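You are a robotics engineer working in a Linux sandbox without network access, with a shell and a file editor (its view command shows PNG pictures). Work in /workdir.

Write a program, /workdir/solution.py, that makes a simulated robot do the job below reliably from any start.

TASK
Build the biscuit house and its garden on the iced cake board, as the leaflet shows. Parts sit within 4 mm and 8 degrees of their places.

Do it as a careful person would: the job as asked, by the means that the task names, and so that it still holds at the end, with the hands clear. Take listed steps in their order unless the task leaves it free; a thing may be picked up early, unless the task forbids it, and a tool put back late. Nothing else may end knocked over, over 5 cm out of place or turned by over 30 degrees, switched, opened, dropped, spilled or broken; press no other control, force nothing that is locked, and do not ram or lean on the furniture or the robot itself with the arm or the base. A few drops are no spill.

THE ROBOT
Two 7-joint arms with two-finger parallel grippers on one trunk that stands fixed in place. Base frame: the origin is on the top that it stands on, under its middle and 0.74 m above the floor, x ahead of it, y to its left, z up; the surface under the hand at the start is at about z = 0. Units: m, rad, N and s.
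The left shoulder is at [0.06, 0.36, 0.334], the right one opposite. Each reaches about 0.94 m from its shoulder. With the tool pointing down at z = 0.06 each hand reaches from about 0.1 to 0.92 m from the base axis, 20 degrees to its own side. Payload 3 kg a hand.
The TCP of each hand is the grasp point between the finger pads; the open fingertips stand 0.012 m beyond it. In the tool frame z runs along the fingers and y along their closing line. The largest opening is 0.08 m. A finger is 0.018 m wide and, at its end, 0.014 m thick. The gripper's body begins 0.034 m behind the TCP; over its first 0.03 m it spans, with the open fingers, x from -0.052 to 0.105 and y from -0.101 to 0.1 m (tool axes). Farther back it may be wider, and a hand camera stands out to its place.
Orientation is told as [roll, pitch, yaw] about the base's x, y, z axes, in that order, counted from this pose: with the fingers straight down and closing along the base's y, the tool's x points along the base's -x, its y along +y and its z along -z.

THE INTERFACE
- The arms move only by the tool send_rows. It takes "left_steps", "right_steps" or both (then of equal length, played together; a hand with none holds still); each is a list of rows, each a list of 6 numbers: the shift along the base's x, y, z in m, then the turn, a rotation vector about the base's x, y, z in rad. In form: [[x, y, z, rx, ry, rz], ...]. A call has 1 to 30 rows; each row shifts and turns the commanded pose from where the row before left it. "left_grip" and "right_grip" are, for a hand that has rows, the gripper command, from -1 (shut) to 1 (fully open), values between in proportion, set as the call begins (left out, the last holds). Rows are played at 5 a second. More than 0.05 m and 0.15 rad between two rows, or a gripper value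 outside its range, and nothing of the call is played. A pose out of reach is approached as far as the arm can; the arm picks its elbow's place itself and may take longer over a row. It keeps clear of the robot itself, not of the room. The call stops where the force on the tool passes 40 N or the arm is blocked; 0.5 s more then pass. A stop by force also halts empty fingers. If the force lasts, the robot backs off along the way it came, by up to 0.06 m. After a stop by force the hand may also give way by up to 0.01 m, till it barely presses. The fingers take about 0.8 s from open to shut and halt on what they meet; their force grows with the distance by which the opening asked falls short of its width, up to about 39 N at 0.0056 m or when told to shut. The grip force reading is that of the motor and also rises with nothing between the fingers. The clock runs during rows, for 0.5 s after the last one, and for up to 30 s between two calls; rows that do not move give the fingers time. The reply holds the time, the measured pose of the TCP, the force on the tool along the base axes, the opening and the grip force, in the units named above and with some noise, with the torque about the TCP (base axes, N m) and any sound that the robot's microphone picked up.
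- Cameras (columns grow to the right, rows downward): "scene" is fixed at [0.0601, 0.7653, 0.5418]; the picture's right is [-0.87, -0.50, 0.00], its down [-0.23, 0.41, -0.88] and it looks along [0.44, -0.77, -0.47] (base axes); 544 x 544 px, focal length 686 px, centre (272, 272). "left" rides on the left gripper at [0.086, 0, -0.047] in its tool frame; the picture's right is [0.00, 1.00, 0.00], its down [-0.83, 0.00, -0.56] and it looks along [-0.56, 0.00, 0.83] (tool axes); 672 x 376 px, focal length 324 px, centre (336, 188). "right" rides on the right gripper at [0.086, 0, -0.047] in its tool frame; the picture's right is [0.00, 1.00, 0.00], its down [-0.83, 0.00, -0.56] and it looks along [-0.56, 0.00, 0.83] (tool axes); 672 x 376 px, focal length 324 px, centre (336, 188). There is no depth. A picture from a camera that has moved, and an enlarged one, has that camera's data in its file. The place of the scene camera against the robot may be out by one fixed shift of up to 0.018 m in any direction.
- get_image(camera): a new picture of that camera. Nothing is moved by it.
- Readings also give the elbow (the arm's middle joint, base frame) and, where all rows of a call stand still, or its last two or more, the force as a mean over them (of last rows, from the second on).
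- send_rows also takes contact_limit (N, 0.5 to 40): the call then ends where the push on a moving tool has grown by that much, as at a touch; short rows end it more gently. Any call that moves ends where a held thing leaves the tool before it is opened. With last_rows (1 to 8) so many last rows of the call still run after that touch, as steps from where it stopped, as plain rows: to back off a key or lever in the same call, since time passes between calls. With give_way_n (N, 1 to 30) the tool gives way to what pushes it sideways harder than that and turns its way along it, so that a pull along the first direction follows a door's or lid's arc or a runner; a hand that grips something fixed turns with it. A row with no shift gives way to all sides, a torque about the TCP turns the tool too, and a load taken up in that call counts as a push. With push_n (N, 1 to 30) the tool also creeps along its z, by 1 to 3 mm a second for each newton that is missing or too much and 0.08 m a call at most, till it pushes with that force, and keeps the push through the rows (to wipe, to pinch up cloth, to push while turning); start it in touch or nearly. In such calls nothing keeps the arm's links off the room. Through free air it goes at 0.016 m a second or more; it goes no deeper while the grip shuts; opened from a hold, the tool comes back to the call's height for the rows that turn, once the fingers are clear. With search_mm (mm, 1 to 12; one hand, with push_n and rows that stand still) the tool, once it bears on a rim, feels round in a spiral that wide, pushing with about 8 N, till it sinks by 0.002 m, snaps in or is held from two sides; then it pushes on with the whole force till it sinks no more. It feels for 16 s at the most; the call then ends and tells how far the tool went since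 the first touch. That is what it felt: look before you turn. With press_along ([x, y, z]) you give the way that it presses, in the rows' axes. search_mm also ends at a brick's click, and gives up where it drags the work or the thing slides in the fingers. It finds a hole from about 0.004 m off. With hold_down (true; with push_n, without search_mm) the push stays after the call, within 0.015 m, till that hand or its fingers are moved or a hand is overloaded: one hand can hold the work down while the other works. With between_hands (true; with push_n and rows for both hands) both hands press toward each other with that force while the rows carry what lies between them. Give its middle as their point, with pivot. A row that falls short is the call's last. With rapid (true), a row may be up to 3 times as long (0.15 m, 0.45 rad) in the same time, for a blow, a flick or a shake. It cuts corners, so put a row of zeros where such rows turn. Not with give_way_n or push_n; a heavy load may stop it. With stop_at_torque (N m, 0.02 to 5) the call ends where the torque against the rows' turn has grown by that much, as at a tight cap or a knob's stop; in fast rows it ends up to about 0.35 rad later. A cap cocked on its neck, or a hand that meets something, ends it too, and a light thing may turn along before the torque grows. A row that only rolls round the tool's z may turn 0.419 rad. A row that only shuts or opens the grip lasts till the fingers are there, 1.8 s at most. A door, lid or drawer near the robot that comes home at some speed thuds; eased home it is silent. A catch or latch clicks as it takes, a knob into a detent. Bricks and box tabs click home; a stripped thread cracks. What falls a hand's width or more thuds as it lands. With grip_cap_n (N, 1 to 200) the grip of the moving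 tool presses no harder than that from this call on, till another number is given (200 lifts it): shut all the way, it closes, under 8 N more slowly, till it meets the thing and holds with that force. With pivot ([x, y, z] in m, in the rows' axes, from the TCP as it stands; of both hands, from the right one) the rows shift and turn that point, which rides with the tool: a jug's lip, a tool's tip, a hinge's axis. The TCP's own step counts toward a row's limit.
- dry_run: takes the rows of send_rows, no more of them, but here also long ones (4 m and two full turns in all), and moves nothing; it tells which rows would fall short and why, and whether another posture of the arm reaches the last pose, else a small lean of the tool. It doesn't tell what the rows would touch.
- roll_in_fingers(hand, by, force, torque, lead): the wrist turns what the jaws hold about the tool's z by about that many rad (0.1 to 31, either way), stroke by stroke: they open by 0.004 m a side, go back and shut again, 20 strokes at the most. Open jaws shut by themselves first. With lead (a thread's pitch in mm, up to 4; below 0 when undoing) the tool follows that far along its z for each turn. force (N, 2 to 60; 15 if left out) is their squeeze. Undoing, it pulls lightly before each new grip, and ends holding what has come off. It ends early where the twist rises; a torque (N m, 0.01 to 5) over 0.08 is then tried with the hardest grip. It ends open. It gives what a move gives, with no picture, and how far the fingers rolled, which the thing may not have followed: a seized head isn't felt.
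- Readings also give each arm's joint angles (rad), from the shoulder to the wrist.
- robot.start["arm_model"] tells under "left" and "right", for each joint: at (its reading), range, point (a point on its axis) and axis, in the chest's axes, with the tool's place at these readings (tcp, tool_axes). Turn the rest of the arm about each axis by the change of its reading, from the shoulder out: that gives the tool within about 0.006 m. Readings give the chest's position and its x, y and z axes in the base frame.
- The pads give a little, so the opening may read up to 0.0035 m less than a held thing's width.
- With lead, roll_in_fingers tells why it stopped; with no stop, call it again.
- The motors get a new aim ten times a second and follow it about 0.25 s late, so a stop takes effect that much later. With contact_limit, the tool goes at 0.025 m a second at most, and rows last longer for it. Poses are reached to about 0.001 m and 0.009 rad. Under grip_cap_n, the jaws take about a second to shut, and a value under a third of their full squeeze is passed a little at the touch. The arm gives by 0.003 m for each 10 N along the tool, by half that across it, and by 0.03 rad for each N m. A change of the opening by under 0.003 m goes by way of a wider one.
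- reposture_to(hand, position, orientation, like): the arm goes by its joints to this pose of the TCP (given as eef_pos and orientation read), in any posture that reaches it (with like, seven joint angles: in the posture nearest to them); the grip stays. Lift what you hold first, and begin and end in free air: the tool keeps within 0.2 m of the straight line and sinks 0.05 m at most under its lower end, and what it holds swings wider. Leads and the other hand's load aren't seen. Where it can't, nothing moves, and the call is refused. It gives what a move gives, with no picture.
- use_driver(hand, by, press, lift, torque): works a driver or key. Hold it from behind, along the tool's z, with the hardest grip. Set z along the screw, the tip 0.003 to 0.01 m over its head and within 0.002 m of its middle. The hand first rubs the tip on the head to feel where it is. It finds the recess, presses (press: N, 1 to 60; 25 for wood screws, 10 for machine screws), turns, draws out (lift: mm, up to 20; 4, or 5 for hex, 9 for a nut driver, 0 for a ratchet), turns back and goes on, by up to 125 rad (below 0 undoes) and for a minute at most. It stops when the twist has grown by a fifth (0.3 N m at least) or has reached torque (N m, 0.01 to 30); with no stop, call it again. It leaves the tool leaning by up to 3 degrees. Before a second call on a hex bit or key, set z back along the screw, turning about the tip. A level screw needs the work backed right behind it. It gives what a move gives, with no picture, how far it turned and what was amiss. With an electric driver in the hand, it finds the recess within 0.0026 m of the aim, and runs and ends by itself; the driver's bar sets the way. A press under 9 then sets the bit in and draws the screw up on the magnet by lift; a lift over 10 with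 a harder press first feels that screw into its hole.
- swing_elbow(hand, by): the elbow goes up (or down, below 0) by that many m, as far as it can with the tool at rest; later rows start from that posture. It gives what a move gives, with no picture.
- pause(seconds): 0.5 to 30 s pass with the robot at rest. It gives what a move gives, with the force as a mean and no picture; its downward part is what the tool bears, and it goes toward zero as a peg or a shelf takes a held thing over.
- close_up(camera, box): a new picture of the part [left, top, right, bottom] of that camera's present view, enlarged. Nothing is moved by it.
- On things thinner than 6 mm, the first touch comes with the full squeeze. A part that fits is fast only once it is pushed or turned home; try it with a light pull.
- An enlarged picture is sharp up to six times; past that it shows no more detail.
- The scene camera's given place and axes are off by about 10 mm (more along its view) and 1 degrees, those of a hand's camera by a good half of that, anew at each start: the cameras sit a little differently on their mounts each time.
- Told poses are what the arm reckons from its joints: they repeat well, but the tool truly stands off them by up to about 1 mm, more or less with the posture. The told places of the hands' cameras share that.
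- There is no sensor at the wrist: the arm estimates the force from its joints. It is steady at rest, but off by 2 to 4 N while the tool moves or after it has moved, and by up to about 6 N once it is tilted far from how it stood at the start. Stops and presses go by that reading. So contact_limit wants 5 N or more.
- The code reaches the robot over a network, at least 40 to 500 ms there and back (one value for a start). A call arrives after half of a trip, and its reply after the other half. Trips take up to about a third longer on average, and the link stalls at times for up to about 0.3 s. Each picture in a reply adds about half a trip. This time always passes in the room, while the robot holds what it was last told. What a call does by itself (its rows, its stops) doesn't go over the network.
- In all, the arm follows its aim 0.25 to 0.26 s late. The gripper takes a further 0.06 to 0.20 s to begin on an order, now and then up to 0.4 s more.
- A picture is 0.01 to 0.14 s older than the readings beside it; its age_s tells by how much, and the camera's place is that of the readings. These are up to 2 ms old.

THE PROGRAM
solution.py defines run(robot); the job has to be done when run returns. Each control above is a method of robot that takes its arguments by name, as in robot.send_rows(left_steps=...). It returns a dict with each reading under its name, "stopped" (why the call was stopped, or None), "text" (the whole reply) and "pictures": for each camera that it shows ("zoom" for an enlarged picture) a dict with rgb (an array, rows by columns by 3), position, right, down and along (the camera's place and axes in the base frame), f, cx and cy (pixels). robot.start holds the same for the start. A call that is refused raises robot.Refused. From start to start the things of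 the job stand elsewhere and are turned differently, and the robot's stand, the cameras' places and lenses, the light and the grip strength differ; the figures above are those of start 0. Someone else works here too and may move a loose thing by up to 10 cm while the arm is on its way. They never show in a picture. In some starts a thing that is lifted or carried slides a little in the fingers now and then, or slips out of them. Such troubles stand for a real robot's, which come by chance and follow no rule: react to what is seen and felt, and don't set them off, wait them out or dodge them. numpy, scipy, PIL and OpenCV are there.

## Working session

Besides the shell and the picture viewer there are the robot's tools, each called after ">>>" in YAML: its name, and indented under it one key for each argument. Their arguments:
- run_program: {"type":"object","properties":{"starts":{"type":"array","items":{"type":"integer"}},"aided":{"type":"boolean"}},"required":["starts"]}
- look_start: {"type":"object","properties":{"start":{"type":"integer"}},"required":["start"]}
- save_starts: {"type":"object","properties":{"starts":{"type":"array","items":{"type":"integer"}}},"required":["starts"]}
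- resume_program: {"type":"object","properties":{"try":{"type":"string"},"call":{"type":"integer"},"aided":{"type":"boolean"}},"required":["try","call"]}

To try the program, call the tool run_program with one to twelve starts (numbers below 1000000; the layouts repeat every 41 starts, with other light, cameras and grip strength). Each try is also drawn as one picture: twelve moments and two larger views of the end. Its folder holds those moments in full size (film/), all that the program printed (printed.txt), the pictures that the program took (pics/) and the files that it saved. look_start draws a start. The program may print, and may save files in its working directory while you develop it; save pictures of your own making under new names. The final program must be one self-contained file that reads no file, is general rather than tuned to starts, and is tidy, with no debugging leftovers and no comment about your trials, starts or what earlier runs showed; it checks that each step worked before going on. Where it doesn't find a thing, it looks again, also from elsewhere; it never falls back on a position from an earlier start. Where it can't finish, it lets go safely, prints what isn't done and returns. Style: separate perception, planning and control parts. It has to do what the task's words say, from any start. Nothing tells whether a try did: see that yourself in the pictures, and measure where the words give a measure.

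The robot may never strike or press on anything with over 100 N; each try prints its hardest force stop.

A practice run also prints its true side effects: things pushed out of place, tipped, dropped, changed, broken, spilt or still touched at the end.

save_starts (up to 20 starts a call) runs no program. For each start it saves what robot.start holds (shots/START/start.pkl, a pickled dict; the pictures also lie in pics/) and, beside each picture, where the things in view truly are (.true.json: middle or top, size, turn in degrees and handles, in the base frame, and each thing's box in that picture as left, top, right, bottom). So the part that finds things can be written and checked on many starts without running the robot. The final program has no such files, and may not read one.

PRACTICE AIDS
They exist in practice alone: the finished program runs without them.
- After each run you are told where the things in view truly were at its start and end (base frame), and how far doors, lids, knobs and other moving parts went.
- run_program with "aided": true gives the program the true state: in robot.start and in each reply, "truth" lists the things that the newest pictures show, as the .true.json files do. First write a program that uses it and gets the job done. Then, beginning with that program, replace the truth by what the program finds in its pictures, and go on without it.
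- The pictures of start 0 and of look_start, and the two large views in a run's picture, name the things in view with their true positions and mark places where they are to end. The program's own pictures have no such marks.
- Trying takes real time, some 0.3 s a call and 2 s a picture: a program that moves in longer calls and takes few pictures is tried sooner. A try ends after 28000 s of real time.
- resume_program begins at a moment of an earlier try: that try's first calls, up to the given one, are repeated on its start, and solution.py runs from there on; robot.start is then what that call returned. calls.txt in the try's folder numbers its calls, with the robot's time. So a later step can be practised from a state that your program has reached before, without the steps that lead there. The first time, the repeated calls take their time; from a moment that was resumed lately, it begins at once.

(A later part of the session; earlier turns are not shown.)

>>> run_program:
  starts: [1,11,22]
  aided: true

```text
start 1: the program ran to its end; ended at 649 s after 199 calls; force stops 0; side effects: none; picture: runs/018_start1/film.png
truly, at the start (base frame, m): biscuit wall middle [0.24, 0.285, 0.039], turned -90.0 degrees; biscuit roof middle [0.332, 0.285, 0.045], turned -90.0 degrees; biscuit gable middle [0.424, 0.285, 0.06], turned -90.0 degrees; biscuit fence middle [0.36, -0.24, 0.027], turned -90.0 degrees; short tree half middle [0.415, -0.24, 0.034], turned -90.0 degrees; tall tree half middle [0.47, -0.24, 0.048], turned -90.0 degrees; biscuit wall middle [0.286, 0.285, 0.039], turned -90.0 degrees; biscuit roof middle [0.378, 0.285, 0.045], turned -90.0 degrees; biscuit gable middle [0.47, 0.285, 0.06], turned -90.0 degrees; biscuit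 fence middle [0.36, -0.345, 0.027], turned -90.0 degrees; short tree half middle [0.415, -0.345, 0.034], turned -90.0 degrees; tall tree half middle [0.47, -0.345, 0.048], turned -90.0 degrees; biscuit door middle [0.305, -0.24, 0.032], turned -90.0 degrees; biscuit chimney middle [0.278, -0.443, 0.021], turned -91.0 degrees; yellow gumdrop middle [0.181, -0.377, 0.01], turned 38.0 degrees; purple gumdrop middle [0.168, -0.126, 0.01], turned 170.0 degrees
truly, at the end (base frame, m): biscuit wall middle [0.24, 0.285, 0.039], turned -90.0 degrees; biscuit roof middle [0.332, 0.285, 0.045], turned -90.0 degrees; biscuit gable middle [0.424, 0.285, 0.06], turned -90.0 degrees; biscuit fence middle [0.36, -0.24, 0.027], turned -90.0 degrees; short tree half middle [0.415, -0.24, 0.034], turned -90.0 degrees; tall tree half middle [0.47, -0.24, 0.048], turned -90.0 degrees; biscuit wall middle [0.286, 0.285, 0.039], turned -90.0 degrees; biscuit roof middle [0.378, 0.285, 0.045], turned -90.0 degrees; biscuit gable middle [0.47, 0.285, 0.06], turned -90.0 degrees; biscuit fence middle [0.36, -0.345, 0.027], turned -90.0 degrees; short tree half middle [0.415, -0.345, 0.034], turned -90.0 degrees; tall tree half middle [0.47, -0.345, 0.048], turned -90.0 degrees; biscuit door middle [0.305, -0.24, 0.032], turned -90.0 degrees; biscuit chimney middle [0.278, -0.443, 0.021], turned -91.0 degrees; yellow gumdrop middle [0.181, -0.377, 0.01], turned 38.0 degrees; purple gumdrop middle [0.27, -0.083, 0.033], turned -157.0 degrees
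At the yellow gumdrop: no yellow gumdrop can be brought to its place.
At the yellow gumdrop: no yellow gumdrop can be brought to its place.
At the yellow gumdrop: no yellow gumdrop can be brought to its place.
At the yellow gumdrop: no yellow gumdrop can be brought to its place.
At the yellow gumdrop: no yellow gumdrop can be brought to its place.
At the yellow gumdrop: no yellow gumdrop can be brought to its place.
At the yellow gumdrop: no yellow gumdrop can be brought to its place.
At the yellow gumdrop: no yellow gumdrop can be brought to its place.
At the yellow gumdrop: no yellow gumdrop can be brought to its place.
At the yellow gumdrop: no yellow gumdrop can be brought to its place.
Stopped: too many tries have failed.
Not in its place: yellow gumdrop.
calls 195 views 62 clock 649.0 cpu 751

start 11: the program ran to its end; ended at 512 s after 239 calls; force stops 0; side effects: none; picture: runs/018_start11/film.png
truly, at the start (base frame, m): biscuit wall middle [0.24, 0.085, 0.039], turned -90.0 degrees; biscuit roof middle [0.332, 0.085, 0.045], turned -90.0 degrees; biscuit gable middle [0.424, 0.085, 0.06], turned -90.0 degrees; biscuit fence middle [0.36, -0.44, 0.027], turned -90.0 degrees; short tree half middle [0.415, -0.44, 0.034], turned -90.0 degrees; tall tree half middle [0.47, -0.44, 0.048], turned -90.0 degrees; biscuit wall middle [0.286, 0.085, 0.039], turned -90.0 degrees; biscuit roof middle [0.378, 0.085, 0.045], turned -90.0 degrees; biscuit gable middle [0.47, 0.085, 0.06], turned -90.0 degrees; biscuit fence middle [0.36, -0.545, 0.027], turned -90.0 degrees; short tree half middle [0.415, -0.545, 0.034], turned -90.0 degrees; tall tree half middle [0.47, -0.545, 0.048], turned -90.0 degrees; biscuit door middle [0.305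, -0.44, 0.032], turned -90.0 degrees; biscuit chimney middle [0.502, -0.64, 0.021], turned 146.0 degrees; yellow gumdrop middle [0.553, -0.575, 0.01], turned 165.0 degrees; orange gumdrop middle [0.19, -0.336, 0.009], turned -146.0 degrees
truly, at the end (base frame, m): biscuit wall middle [0.24, 0.085, 0.039], turned -90.0 degrees; biscuit roof middle [0.332, 0.085, 0.045], turned -90.0 degrees; biscuit gable middle [0.424, 0.085, 0.06], turned -90.0 degrees; biscuit fence middle [0.36, -0.44, 0.027], turned -90.0 degrees; short tree half middle [0.415, -0.44, 0.034], turned -90.0 degrees; tall tree half middle [0.47, -0.44, 0.048], turned -90.0 degrees; biscuit wall middle [0.286, 0.085, 0.039], turned -90.0 degrees; biscuit roof middle [0.378, 0.085, 0.045], turned -90.0 degrees; biscuit gable middle [0.47, 0.085, 0.06], turned -90.0 degrees; biscuit fence middle [0.36, -0.545, 0.027], turned -90.0 degrees; short tree half middle [0.415, -0.545, 0.034], turned -90.0 degrees; tall tree half middle [0.47, -0.545, 0.048], turned -90.0 degrees; biscuit door middle [0.305, -0.44, 0.032], turned -90.0 degrees; biscuit chimney middle [0.502, -0.64, 0.021], turned 146.0 degrees; yellow gumdrop middle [0.32, -0.245, 0.033], turned 50.0 degrees; purple gumdrop middle [0.271, -0.283, 0.033], turned -109.0 degrees
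The house and its garden are built.
calls 229 views 70 clock 511.6 cpu 173

start 22: the program ran to its end; ended at 352 s after 170 calls; force stops 0; side effects: none; picture: runs/018_start22/film.png
truly, at the start (base frame, m): biscuit wall middle [0.24, 0.285, 0.039], turned -90.0 degrees; biscuit roof middle [0.332, 0.285, 0.045], turned -90.0 degrees; biscuit gable middle [0.424, 0.285, 0.06], turned -90.0 degrees; biscuit fence middle [0.36, -0.24, 0.027], turned -90.0 degrees; short tree half middle [0.415, -0.24, 0.034], turned -90.0 degrees; tall tree half middle [0.47, -0.24, 0.048], turned -90.0 degrees; biscuit wall middle [0.286, 0.285, 0.039], turned -90.0 degrees; biscuit roof middle [0.378, 0.285, 0.045], turned -90.0 degrees; biscuit gable middle [0.47, 0.285, 0.06], turned -90.0 degrees; biscuit fence middle [0.36, -0.345, 0.027], turned -90.0 degrees; short tree half middle [0.415, -0.345, 0.034], turned -90.0 degrees; tall tree half middle [0.47, -0.345, 0.048], turned -90.0 degrees; biscuit door middle [0.305, -0.24, 0.032], turned -90.0 degrees; biscuit chimney middle [0.211, -0.363, 0.025], turned -12.0 degrees; yellow gumdrop middle [0.171, -0.294, 0.01], turned -125.0 degrees; purple gumdrop middle [0.55, -0.174, 0.01], turned -109.0 degrees
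truly, at the end (base frame, m): biscuit wall middle [0.24, 0.285, 0.039], turned -90.0 degrees; biscuit roof middle [0.332, 0.285, 0.045], turned -90.0 degrees; biscuit gable middle [0.424, 0.285, 0.06], turned -90.0 degrees; biscuit fence middle [0.36, -0.24, 0.027], turned -90.0 degrees; short tree half middle [0.415, -0.24, 0.034], turned -90.0 degrees; tall tree half middle [0.47, -0.24, 0.048], turned -90.0 degrees; biscuit wall middle [0.286, 0.285, 0.039], turned -90.0 degrees; biscuit roof middle [0.378, 0.285, 0.045], turned -90.0 degrees; biscuit gable middle [0.47, 0.285, 0.06], turned -90.0 degrees; biscuit fence middle [0.36, -0.345, 0.027], turned -90.0 degrees; short tree half middle [0.415, -0.345, 0.034], turned -90.0 degrees; tall tree half middle [0.47, -0.345, 0.048], turned -90.0 degrees; biscuit door middle [0.305, -0.24, 0.032], turned -90.0 degrees; biscuit chimney middle [0.211, -0.363, 0.025], turned -12.0 degrees; yellow gumdrop middle [0.32, -0.046, 0.033], turned 176.0 degrees; purple gumdrop middle [0.269, -0.082, 0.033], turned -104.0 degrees
The house and its garden are built.
calls 164 views 53 clock 351.8 cpu 48
```

```bash
cd /workdir && wc -l src/*.py && cat src/00_head.py src/10_kit.py src/20_robot.py
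```

```text
  215 src/00_head.py
  187 src/10_kit.py
  153 src/20_robot.py
  536 src/30_see.py
  381 src/40_plan.py
  135 src/50_body.py
  358 src/60_task.py
 1965 total
"""Builds the biscuit house and its garden on the iced cake board, in the leaflet's order.

The file has five parts: shapes, known sizes (the kit, the room and the robot), perception (where
things are), planning (how to take, carry and set them down) and control (moving and checking).
Poses are 4 x 4 matrices; lengths are in metres unless a name or a comment says mm.
"""
import heapq
import itertools
from collections import Counter
from dataclasses import dataclass, field, replace
from functools import cached_property, lru_cache, partial

import cv2
import numpy as np
from scipy.linalg import block_diag
from scipy.ndimage import gaussian_filter1d, grey_closing, maximum_filter1d, minimum_filter1d
from scipy.optimize import least_squares
from scipy.spatial import cKDTree
from scipy.spatial.transform import Rotation

MM = 0.001
DEGREE = np.pi / 180
HANDS = ("left", "right")
OTHER = {"left": "right", "right": "left"}
X, Y, Z = np.eye(3)
RANDOM = np.random.default_rng(0)


class Setback(Exception):
    """A step did not work; the caller looks again and tries anew. lost is a part that went missing in it."""

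    def __init__(self, why, lost=None):
        super().__init__(why)
        self.lost = lost


# ======================================================================================
# Shapes
# ======================================================================================

GRAIN = 3 * MM  # spacing of the points that stand for a surface


def turn(rotvec):
    return Rotation.from_rotvec(rotvec).as_matrix()


def turn_vector(matrix):
    return Rotation.from_matrix(matrix).as_rotvec()


def pose(place=(0, 0, 0), axes=np.eye(3)):
    result = np.eye(4)
    result[:3, :3], result[:3, 3] = axes, place
    return result


def spot(x, y, z=0, yaw=0):
    """A pose from mm and degrees."""
    return pose(np.array([x, y, z]) * MM, turn(Z * yaw * DEGREE))


def inverse(frame):
    return pose(-frame[:3, :3].T @ frame[:3, 3], frame[:3, :3].T)


def apply(frame, points):
    return points @ frame[:3, :3].T + frame[:3, 3]


def about(point, rotvec):
    """The motion that turns space about a point."""
    axes = turn(rotvec)
    return pose(point - axes @ point, axes)


def shifted(frame, by):
    return pose(by) @ frame


def difference(start, end):
    """The shift and the rotation vector that lead from one pose to another."""
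    return np.r_[end[:3, 3] - start[:3, 3], turn_vector(end[:3, :3] @ start[:3, :3].T)]


def length(vectors):
    return np.sqrt(np.einsum("...i,...i", vectors, vectors))


def unit(vectors):
    return vectors / np.maximum(length(vectors), 1e-12)[..., None]


def angle(first, second):
    return np.arccos(np.clip(unit(first) @ unit(second), -1, 1))


def balls(points, radius):
    """Rows of centre and radius."""
    return np.c_[points, np.broadcast_to(radius, len(points))]


def along_lines(starts, ends, spacing):
    """Evenly spread points on line segments, and the segments' directions at them."""
    counts = np.maximum(1, np.round(length(ends - starts) / spacing)).astype(int)
    line = np.repeat(np.arange(len(counts)), counts)
    share = (np.arange(len(line)) - (np.cumsum(counts) - counts)[line] + 0.5) / counts[line]
    return starts[line] + share[:, None] * (ends - starts)[line], unit(ends - starts)[line]


class Solid:
    """A closed mesh; its faces run anticlockwise as seen from outside."""

    def __init__(self, vertices, faces):
        self.vertices, self.faces = vertices, [np.array(face) for face in faces]
        areas = np.array([np.cross(vertices[f], vertices[np.roll(f, -1)]).sum(0) / 2 for f in self.faces])
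        rims = np.array([length(vertices[f] - vertices[np.roll(f, -1)]).sum() for f in self.faces])
        self.normals, self.broad = unit(areas), length(areas) / rims > 5 * MM
        self.anchors = vertices[[face[0] for face in faces]]
        owner = {(a, b): k for k, face in enumerate(self.faces) for a, b in zip(face, np.roll(face, -1))}
        self.edges = np.array([(a, b, k, owner[b, a]) for (a, b), k in owner.items()])
        self.middle = (vertices.max(0) + vertices.min(0)) / 2
        self.half = np.ptp(vertices, axis=0) / 2

    @cached_property
    def skin(self):
        """Points all over the surface."""
        a, b = self.edges[self.edges[:, 0] < self.edges[:, 1], :2].T
        points = [self.vertices, along_lines(self.vertices[a], self.vertices[b], GRAIN)[0]]
        for face, normal in zip(self.faces, self.normals):
            corners = self.vertices[face]
            first = unit(corners[1] - corners[0])
            axes = np.array([first, np.cross(normal, first)])
            flat = ((corners - corners[0]) @ axes.T / GRAIN).astype(np.float32)
            grid = itertools.product(*(np.arange(low, high).tolist() for low, high in zip(flat.min(0), flat.max(0))))
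            inner = [point for point in grid if cv2.pointPolygonTest(flat, point, True) > 0.3]
            points.append(corners[0] + np.reshape(inner, (-1, 2)) @ axes * GRAIN)
        return np.vstack(points)

    def outline(self, eye):
        """Points on the silhouette as seen from eye, and the direction out of it at each.

        The edges of a broad face that is seen at a glancing angle are left out, since its colour pales.
        """
        facing = ((eye - self.anchors) * self.normals).sum(1) > 0
        plain = facing & ~(self.broad & (self.normals @ unit(eye - self.middle) < 0.25))
        starts, ends = self.vertices[self.edges[plain[self.edges[:, 2]] & ~facing[self.edges[:, 3]], :2].T]
        shortening = length(np.cross(unit(ends - starts), unit(eye - starts)))
        points, tangents = along_lines(starts, ends, 1.5 * MM / (shortening + 0.01))
        outward = unit(np.cross(tangents, eye - points))
        axes = np.linalg.svd((self.middle - eye)[None])[2]

        def seen(places):
            local = (places - eye) @ axes.T
            return np.clip(local[:, 1:] / local[:, :1], -4, 4)

        low, span = seen(self.vertices).min(0), np.ptp(seen(self.vertices), axis=0)
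        corners, beside = (np.int32(10.5 + 280 * (seen(p) - low) / span) for p in (self.vertices, points + MM * outward))
        shadow = np.zeros((301, 301), np.uint8)
        for face in itertools.compress(self.faces, facing):
            cv2.fillPoly(shadow, [corners[face]], 1)
        clear = shadow[tuple(beside.clip(0, 300).T[::-1])] == 0
        return points[clear], outward[clear]


def prism(outline, thickness):
    """An anticlockwise outline in the x-z plane (mm), drawn out along y."""
    n = len(outline)
    vertices = np.vstack([np.insert(np.array(outline, float), 1, side * thickness / 2, 1) for side in (-1, 1)])
    rim = [[k, k + n, (k + 1) % n + n, (k + 1) % n] for k in range(n)]
    return Solid(vertices * MM, [list(range(n)), list(range(2 * n - 1, n - 1, -1))] + rim)


def plate(right_half, thickness=6):
    """A prism that is the same on both sides of x = 0, from its right half read upwards."""
    return prism(right_half + [(-x, z) for x, z in right_half[::-1] if x], thickness)


def lathe(profile, sides):
    """A profile of (radius, height) pairs in mm, turned about z."""
    angles = np.arange(sides) * 2 * np.pi / sides
    vertices = np.array([(r * np.cos(a), r * np.sin(a), z) for r, z in profile for a in angles])
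    index = np.arange(len(vertices)).reshape(-1, sides)
    bands = [[low[k - 1], low[k], high[k], high[k - 1]] for low, high in zip(index, index[1:]) for k in range(sides)]
    return Solid(vertices * MM, [index[0, ::-1], index[-1]] + bands)


class Boxes:
    """Boxes along the axes of one frame, each given by its x, y and z limits in mm."""

    def __init__(self, limits, frame=np.eye(4)):
        self.limits = np.sort(np.array(limits, float), axis=2) * MM
        self.middle, self.half = self.limits.mean(2), np.ptp(self.limits, axis=2) / 2
        self.frame = frame

    def distance(self, points):
        """From each point to the nearest box, negative inside."""
        local = self.frame[:3, :3].T @ (points.reshape(-1, 3) - self.frame[:3, 3]).T
        out = np.array([np.abs(local[k] - self.middle[:, k, None]) - self.half[:, k, None] for k in range(3)])
        gaps = np.sqrt((np.maximum(out, 0) ** 2).sum(0)) + np.minimum(out.max(0), 0)
        return gaps.min(0).reshape(points.shape[:-1])

    def corners(self):
        signs = np.array(list(itertools.product((-1, 1), repeat=3)))
        return apply(self.frame, (self.middle + self.half * signs[:, None]).reshape(-1, 3))

    def skin(self, spacing=GRAIN):
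        """Points all over the boxes' faces."""
        points = []
        for middle, half in zip(self.middle, self.half):
            grid = np.stack(np.meshgrid(*(np.linspace(-1, 1, 2 + int(2 * h / spacing)) for h in half)), -1)
            points.append(middle + half * grid[np.abs(grid).max(-1) == 1])
        return apply(self.frame, np.vstack(points))


# ======================================================================================
# Known sizes: the kit and the leaflet
# ======================================================================================

HALF_TURNS = (spot(0, 0), spot(0, 0, yaw=180))


@dataclass
class Pinch:
    """Where the pads may meet a part (mm), the line they close along, and how poor a choice it is."""
    point: tuple
    cost: float = 0
    closing: tuple = (0, 1, 0)
    width: float = 6
    shallow: tuple = (0,)  # how far the pads' middles may stay short of the point


@dataclass(eq=False)
class Kind:
    """A sort of part. Its origin is the middle of its foot, x runs along it and z up."""
    name: str
    colour: str
    solid: Solid
    sinks: float = 0  # mm that it goes down between its neighbours
    pinches: list = ()
    twins: tuple = HALF_TURNS  # the motions that leave it looking the same
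    rests: tuple = ((0, 0), (90, 0))  # turns about x and y, in degrees, in which it comes to rest
    squeeze: float = 15
    trim: Solid = None  # a white piece on it
    is_plate: bool = True
    is_round: bool = False

    @cached_property
    def coats(self):
        """The piece of each colour."""
        return {self.colour: self.solid, **({"white": self.trim} if self.trim else {})}

    @cached_property
    def skin(self):
        return np.vstack([solid.skin for solid in self.coats.values()])

    @cached_property
    def radius(self):
        return length(self.skin - self.solid.middle).max()

    @cached_property
    def probes(self):
        """A few points spread evenly over the coloured surface."""
        skin = self.solid.skin
        chosen, gap = [], length(skin - self.solid.middle) + 1
        for _ in range(64):
            chosen.append(skin[gap.argmax()])
            gap = np.minimum(gap, length(skin - chosen[-1]))
        return np.array(chosen)

    def middle(self, frame):
        return apply(frame, self.solid.middle)

    def like(self, frame, model):
        """The same pose, described so that its axes come nearest to those of model."""
        if self.is_round:
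            swing = frame[:3, :3].T @ model[:3, :3]
            return frame @ pose(axes=turn(Z * np.arctan2(swing[1, 0] - swing[0, 1], swing[0, 0] + swing[1, 1])))
        return max((frame @ twin for twin in self.twins), key=lambda same: (same[:3, :3] * model[:3, :3]).sum())

    def offset(self, frame, goal):
        """How far the part's middle is from that in the goal pose, and by what angle it is turned."""
        return length(self.middle(frame) - self.middle(goal)), length(difference(self.like(frame, goal), goal)[3:])


WALL = Kind("wall", "biscuit",
            plate([(62, 0), (62, 58), (50, 58), (48, 56), (48, 28.5), (40, 28.5), (40, 56), (38, 58)]), 11,
            [Pinch((0, 0, 46)), Pinch((25, 0, 46), 1)])
GABLE = Kind("gable", "biscuit",
             plate([(34, 0), (36, 2), (36, 29.5), (44, 29.5), (44, 2), (46, 0), (54, 0), (54, 40), (66, 56.2),
                    (61.4, 60), (55.7, 53.3), (0, 100)]), 58,
             [Pinch((0, 0, 81)), Pinch((22, 0, 66), 1)])
ROOF = Kind("roof", "chocolate", plate([(67, 0), (67, 70)]), 12,
            [Pinch((0, 0, 58)), Pinch((61, 0, 45), 1, shallow=(0, 3)), Pinch((61, 0, 35), 1, shallow=(0, 3))],
            twins=HALF_TURNS + tuple(twin @ about(35 * MM * Z, np.pi * Y) for twin in HALF_TURNS))
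DOOR = Kind("door", "red", plate([(15, 0), (15, 30), (13.9, 35.7), (10.6, 40.6), (5.7, 43.9), (0, 45)]), 11,
            [Pinch((0, 0, 24), 0, (1, 0, 0), 30, (0, 3)), Pinch((0, 0, 33))])
SHORT_TREE = Kind("short tree half", "green",
                  plate([(28, 0), (16.2, 24), (23, 24), (11.3, 48), (6, 48), (4, 46), (4, 23.5)]), 11,
                  [Pinch((0, 0, 28)), Pinch((0, 0, 37), 0.1, shallow=(0, 4))])
TALL_TREE = Kind("tall tree half", "green",
                 plate([(4, 24.5), (4, 2), (6, 0), (28, 0), (16.2, 24), (23, 24), (11, 48), (16, 48), (0, 75)]), 48,
                 [Pinch((0, 0, 60), shallow=(0, 3, 5))])
FENCE = Kind("fence", "biscuit", plate([(35, 0), (35, 26.4), (28, 34), (21, 26.4), (14, 34), (7, 26.4), (0, 34)]), 11,
             [Pinch((0, 0, 22), shallow=(0, 3, 5)), Pinch((26, 0, 23), 0.7, shallow=(0, 3, 5))])
CHIMNEY = Kind("chimney", "red", plate([(0, 14.2), (17, 0), (17, 38)], 20), 16,
               [Pinch((0, 0, 38), 0, (1, 0, 0), 38, (0, 5)), Pinch((0, 0, 38), 0, (0, 1, 0), 24, (0, 5))],
               rests=((0, 0), (90, 0), (0, 90), (180, 0)), squeeze=12, trim=plate([(19, 38), (19, 42)], 24),
               is_plate=False)
ORANGE, PURPLE, YELLOW = (
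    Kind(colour + " gumdrop", colour, lathe([(9.5, 0), (8.6, 9), (7, 15), (4, 19)], 24), 6,
         [Pinch((0, 0, 9), width=18, shallow=(3, 5, 7))], twins=tuple(spot(0, 0, yaw=yaw) for yaw in range(0, 360, 15)),
         rests=((0, 0), (96, 0), (122, 0), (180, 0)), squeeze=5, is_plate=False, is_round=True)
    for colour in ("orange", "purple", "yellow"))

HOUSE = spot(35, 60)
PITCH = 40 * DEGREE
EAVE = HOUSE @ spot(0, 0, 100) @ pose(axes=turn(X * (np.pi / 2 - PITCH))) @ spot(0, 3, -72.3)
TREES = ((68, -65), (-5, -115))

# The leaflet's steps: which kind goes where, from the middle of the board's top.
LEAFLET = [
    [(WALL, HOUSE @ spot(0, y)) for y in (-40, 40)],
    [(GABLE, HOUSE @ spot(x, 0, yaw=90)) for x in (44, -44)],
    [(DOOR, HOUSE @ spot(-64, 0, yaw=90))],
    [(ROOF, HOUSE @ twin @ inverse(HOUSE) @ EAVE) for twin in HALF_TURNS],
    [(CHIMNEY, HOUSE @ spot(0, 0, 93.6, 90))],
    [(SHORT_TREE, spot(x, y, yaw=90)) for x, y in TREES],
    [(TALL_TREE, spot(x, y)) for x, y in TREES],
    [(FENCE, spot(-98, y, yaw=90)) for y in (115, 5)],
    [(ORANGE, spot(-85, -130)), (PURPLE, spot(-85, -78)), (YELLOW, spot(-35, -40))],
]
PLACES = [place for step in LEAFLET for place in step]
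RAILS = {WALL: [(-32, 32)], DOOR: [(-11, 11)], FENCE: [(-31, 31)], SHORT_TREE: [(-26, -9), (9, 26)]}


def piped_icing():
    """Points on the rails, end stops and rings that are piped on the board."""
    stop = lathe([(5, 0), (4.6, 6), (2, 11)], 10).skin
    ring = lathe([(16, 2), (15, 4), (13.5, 4.6), (12, 4), (11, 2)], 32).vertices
    bead = [(8.7 + 5 * np.cos(a), 5 + 5 * np.sin(a)) for a in np.arange(12) * np.pi / 6]
    points = []
    for kind, frame in PLACES:
        if kind.is_round:
            points.append(apply(frame, ring))
        for side in (-1, 1) if kind in RAILS else ():
            points.append(apply(frame, stop + side * (kind.solid.half[0] + 6 * MM) * X))
            rail = [(x, side * y, z) for low, high in RAILS[kind]
                    for x in np.linspace(low, high, (high - low) // 3 + 1) for y, z in bead]
            points.append(apply(frame, np.array(rail) * MM))
    return np.vstack(points)


class Marks:
    """The brown strips on the board that show where the biscuits stand."""
    middle = np.zeros(3)

    def __init__(self):
        corners = np.array([(-1, -1, 0), (1, -1, 0), (1, 1, 0), (-1, 1, 0)])
        feet = [(frame, np.abs(kind.solid.vertices[kind.solid.vertices[:, 2] == 0]).max(0))
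                for kind, frame in PLACES if kind.is_plate and kind is not ROOF]
        self.strips = np.array([apply(frame, corners * half) for frame, half in feet])
        points, tangents = along_lines(self.strips.reshape(-1, 3), np.roll(self.strips, -1, 1).reshape(-1, 3), 2 * MM)
        beside = points + 2 * MM * np.cross(tangents, Z)
        crossed = np.any([(np.abs(apply(inverse(frame), beside)) < half + MM).all(1) for frame, half in feet], 0)
        plain = ~crossed & (cKDTree(ICING).query(points)[0] > 5 * MM)
        self.points, self.tangents = points[plain], tangents[plain]
        self.vertices = self.strips.reshape(-1, 3)

    def outline(self, eye):
        return self.points, unit(np.cross(self.tangents, eye - self.points))


ICING = piped_icing()
MARKS = Marks()
BOARD = Kind("board", "mark", MARKS)
BOARD_HEIGHT = 22.6 * MM

# The slots of the tray that carries the board, each made for one kind, and points on their rails.
SLOTS = [(kind, spot(x, y, -12.6, 90)) for kind, xs, ys in (
    (WALL, (-115, -69), (290,)), (ROOF, (-23, 23), (290,)), (GABLE, (69, 115), (290,)), (DOOR, (-50,), (-235,)),
    (FENCE, (5,), (-235, -340)), (SHORT_TREE, (60,), (-235, -340)), (TALL_TREE, (115,), (-235, -340)))
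    for x in xs for y in ys]
SLOT_RAILS = np.vstack([Boxes([(np.array([-1, 1]) * (kind.solid.half[0] / MM - 7), (side * 4, side * 8), (0, 10))
                               for side in (-1, 1)], frame).skin() for kind, frame in SLOTS])

# The board, the tray and the table under it, and the zones round them to keep out of (mm, as in LEAFLET).
SUPPORTS = [((-120, 120), (-160, 160), (-30, 0)),
            ((-145, 140), (-400, 410), (-30, -12.6)),
            ((-1000, 1000), (-1500, 1500), (-500, -22.6))]
FURNITURE = [((-1000, 1000), (-900, -655), (-30, 1500)),  # wall
             ((330, 900), (-700, -25), (-30, 305)),  # cabinet
             ((370, 900), (-700, -25), (300, 600)),  # what stands on it
             ((12, 335), (-700, -435), (330, 510)),  # shelf and what lies on it
             ((45, 305), (-700, -470), (308, 340)),  # its brackets
             ((45, 305), (-700, -635), (215, 340)),
             ((135, 310), (415, 600), (-30, 45))]  # towel
LEAFLET_STAND = spot(168, 190, -22) @ pose(axes=turn(Y * 27 * DEGREE))
LEAFLET_ZONE = [((0, 60), (-218, 218), (0, 305))]
WORK_AREA = [((-330, 330), (-640, 520), (-25, 150))]


# ======================================================================================
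# Known sizes: the robot
# ======================================================================================

TOOL_DOWN = np.diag([-1.0, 1.0, -1.0])
CAMERA = pose((0.086, 0, -0.047), turn(-34.2 * DEGREE * Y) @ turn(np.pi / 2 * Z))
PAD = 3 * MM * Z  # the middle of the pads, from the TCP
WIDEST = 0.08
EASY_POSTURE = np.array([0.3, 0, 0, 2.2, 0, 1.1, -0.4])
TRUNK = Boxes([((-250, 70), (-68, 68), (-100, 105)), ((-250, 0), (-45, 45), (0, 600)), ((-250, 0), (-80, 80), (600, 1500))])
PARKED = np.array([0.1, -1.05, 0, 2.45, 0, 1.55, 0.1])
DRUM = (0.104, 0.165)  # radius and height of the room that the robot keeps round the foot of each arm

# The hand behind its fingers: body, flange and wrist; plug; camera stalk; camera.
PALM = [((-21, 21), (-105, 105), (-110, -32)), ((-35, 35), (-35, 35), (-110, -87)), ((-48, 48), (-92, 92), (-155, -105)),
        ((-52.5, -20), (-17, 17), (-82, -43)),
        ((20, 55), (-9, 9), (-102, -77)), ((55, 85), (-9, 9), (-93, -67)),
        ((74, 97), (-16, 16), (-85, -49)), ((97, 103), (-16, 16), (-78, -52)), ((103, 110), (-16, 16), (-74, -61))]
PALM_BALLS = np.array([(0, y, z, 28) for y in (-84, -56, -28, 0, 28, 56, 84) for z in (-54, -88)]
                      + [(0, y, -130, 48) for y in (-45, 0, 45)]
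                      + [(-38, 0, -62, 26), (93, 0, -67, 24), (60, 0, -83, 16), (35, 0, -92, 16)]) * MM


def pointing(yaw, pitch):
    """The tool's axes, from degrees."""
    return turn(Z * yaw * DEGREE) @ turn(Y * pitch * DEGREE) @ TOOL_DOWN


def fingers(opening):
    """The limits of the boxes that make up both fingers; the first four are the pads."""
    steps = [(9, (0, 14.5), (-6, 10)), (7, (0, 14.5), (10, 12)), (9.3, (6, 17.5), (-10, -6)),
             (9.8, (6, 21), (-15, -10)), (10.5, (6, 26.5), (-35, -15))]
    return [((-x, x), side * (np.array(ys) + opening / 2 / MM), zs) for x, ys, zs in steps for side in (-1, 1)]


@lru_cache(maxsize=None)
def hand_skin(opening):
    """Points all over the hand, and by how much its bulk is overstated at each."""
    rounded, sharp = Boxes(PALM[:3]).skin(30 * MM), Boxes(PALM[3:] + fingers(opening)).skin(30 * MM)
    return np.vstack([rounded, sharp]), np.repeat([5 * MM, 0], [len(rounded), len(sharp)])


def finger_balls(opening):
    return np.array([(0, side * (opening / 2 / MM + y), z, 15) for side in (-1, 1) for y, z in ((7, 2), (16, -20))]) * MM


class Arm:
    """The kinematics and the rough bulk of one arm. Postures are rows of seven joint angles."""

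    def __init__(self, start, hand):
        model = start["arm_model"][hand]
        chest = pose(start["chest position"], turn(turn_vector(np.transpose(start["chest axes"]))))
        self.hand, self.zero, self.range = hand, np.array(model["at"]), np.array(model["range"]).T
        self.points = apply(chest, np.array(model["point"]))
        self.axes = unit(np.array(model["axis"])) @ chest[:3, :3].T
        self.tool_at_zero = chest @ pose(model["tcp"], turn(turn_vector(np.transpose(model["tool_axes"]))))
        self.cross = np.array([np.cross(np.eye(3), axis) for axis in self.axes])
        self.links, self.bulk = self._bulk()
        self.offsets = np.zeros(7)  # by how much the joints truly stand off their readings
        self.refused = []  # postures that the robot would not go to

    def _bulk(self):
        """Balls that fill the links, and for each the last joint that moves it."""
        shoulder, _, upper, elbow, wrist = self.points[:5]
        forearm = self.axes[4] * np.sign(self.axes[4] @ (wrist - elbow))
        bulge = self.axes[5] * (-1 if self.hand == "left" else 1)
        rows = [(0, shoulder - drop * Z, r) for drop, r in ((0.17, 0.064), (0.13, 0.066), (0.09, 0.075))]
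        rows += [(0, shoulder + side * 0.065 * self.axes[1], 0.075) for side in (-1, 0, 1)]
        rows += [(1, shoulder + share * (upper - shoulder), 0.07) for share in (0.3, 0.5, 0.7, 0.9)]
        rows += [(2, elbow + side * 0.055 * self.axes[3], 0.066) for side in (-1, 1)]
        rows += [(4, wrist - back * forearm + out * bulge, r) for back, out, r in (
            (0.31, 0, 0.066), (0.24, 0, 0.064), (0.18, 0.04, 0.055), (0.12, 0.07, 0.05), (0.06, 0.08, 0.05),
            (0, 0.07, 0.062), (0, 0, 0.058))]
        rows += [(5, apply(self.tool_at_zero, -back * Z), 0.056) for back in (0.245, 0.19)]
        return np.array([row[0] for row in rows]), np.array([(*row[1], row[2]) for row in rows])

    def stand_distance(self, points):
        """How far points are from the trunk and from the foot of either arm."""
        out = length(np.abs(points[..., :2] - self.points[0, :2] * (1, 0)) - np.abs(self.points[0, :2] * (0, 1)))
        beyond = np.stack([out, points[..., 2]], -1) - DRUM
        return np.minimum(length(np.maximum(beyond, 0)) + np.minimum(beyond.max(-1), 0), TRUNK.distance(points))

    def motions(self, postures):
        """For each posture and joint, how the link behind that joint has moved from the model's posture."""
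        change = (np.atleast_2d(postures) - self.zero)[..., None, None]
        result = np.zeros(change.shape[:2] + (4, 4))
        result[..., :3, :3] = np.eye(3) + np.sin(change) * self.cross + (1 - np.cos(change)) * (self.cross @ self.cross)
        result[..., :3, 3] = self.points - (result[..., :3, :3] @ self.points[..., None])[..., 0]
        result[..., 3, 3] = 1
        for joint in range(1, 7):
            result[:, joint] = result[:, joint - 1] @ result[:, joint]
        return result

    def tool(self, posture):
        return self.motions(posture)[0, 6] @ self.tool_at_zero

    def error(self, posture):
        """The motion from where the arm reckons its tool to where it truly is."""
        return self.tool(posture + self.offsets) @ inverse(self.tool(posture))

    def joints(self, moved):
        """The joints' axes, and a point on each, after the motions."""
        turned = moved[..., :3, :3]
        return (turned @ self.axes[..., None])[..., 0], (turned @ self.points[..., None])[..., 0] + moved[..., :3, 3]

    def balls(self, postures, on_tool):
        """The balls of the links, and then those that ride on the tool, in each posture."""
        bulk = np.vstack([self.bulk, balls(apply(self.tool_at_zero, on_tool[:, :3]), on_tool[:, 3])])
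        moved = self.motions(postures)[:, np.r_[self.links, np.full(len(on_tool), 6)]]
        result = (moved @ balls(bulk[:, :3], 1)[..., None])[..., 0]
        result[..., 3] = bulk[:, 3]
        return result

    def approach(self, postures, target, rounds=8, ease=0.0, margin=0.05):
        """Bend each posture as little as can be till its tool is at target; also tells which got there."""
        for count in range(rounds + 1):
            moved = self.motions(postures)
            tools = moved[:, 6] @ self.tool_at_zero
            miss = np.c_[target[:3, 3] - tools[:, :3, 3],
                         0.3 * turn_vector(target[:3, :3] @ tools[:, :3, :3].transpose(0, 2, 1))]
            if count == rounds:
                return postures, length(miss) < MM
            axes, points = self.joints(moved)
            rates = np.concatenate([np.cross(axes, tools[:, None, :3, 3] - points), 0.3 * axes], 2)
            pull = -ease * self._strain(postures)[1] * (count < rounds - 4)
            miss -= (pull[:, None] @ rates)[:, 0]
            damped = rates.transpose(0, 2, 1) @ rates + 1e-4 * np.eye(6)
            step = pull + (rates @ np.linalg.solve(damped, miss[..., None]))[..., 0]
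            step /= np.maximum(1, np.abs(step).max(1, keepdims=True) / (0.5 if ease else 0.15))
            postures = np.clip(postures + step, self.range[0] + margin, self.range[1] - margin)

    def _strain(self, postures):
        """How awkward each posture is, and the gradient of that."""
        weights = np.array([0.1, 0.1, 0.3, 0.1, 0.2, 0.1, 0.03])
        over = postures - np.clip(postures, self.range[0] + 0.35, self.range[1] - 0.35)
        off = postures - EASY_POSTURE
        return (weights * off ** 2 + 4 * over ** 2).sum(-1), 2 * weights * off + 8 * over

    def strain(self, postures):
        return self._strain(postures)[0] + sum(2 * np.exp(-2 * length(postures - one) ** 2) for one in self.refused)

    def postures(self, target):
        """Postures that put the tool at target, the easiest first."""
        seeds = EASY_POSTURE + RANDOM.normal(size=(24, 7)) * [0.8, 0.5, 0.8, 0.3, 0.9, 0.6, 1.6]
        found, good = self.approach(np.clip(seeds, *self.range), target, 26, ease=0.2, margin=0.08)
        return found[good][np.argsort(self.strain(found[good]))]

    def variants(self, posture, target):
        """Postures round a given one that keep the tool at target."""
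        found, good = self.approach(posture + RANDOM.normal(size=(20, 7)) * 0.4, target, 14, margin=0.08)
        return found[good]
```

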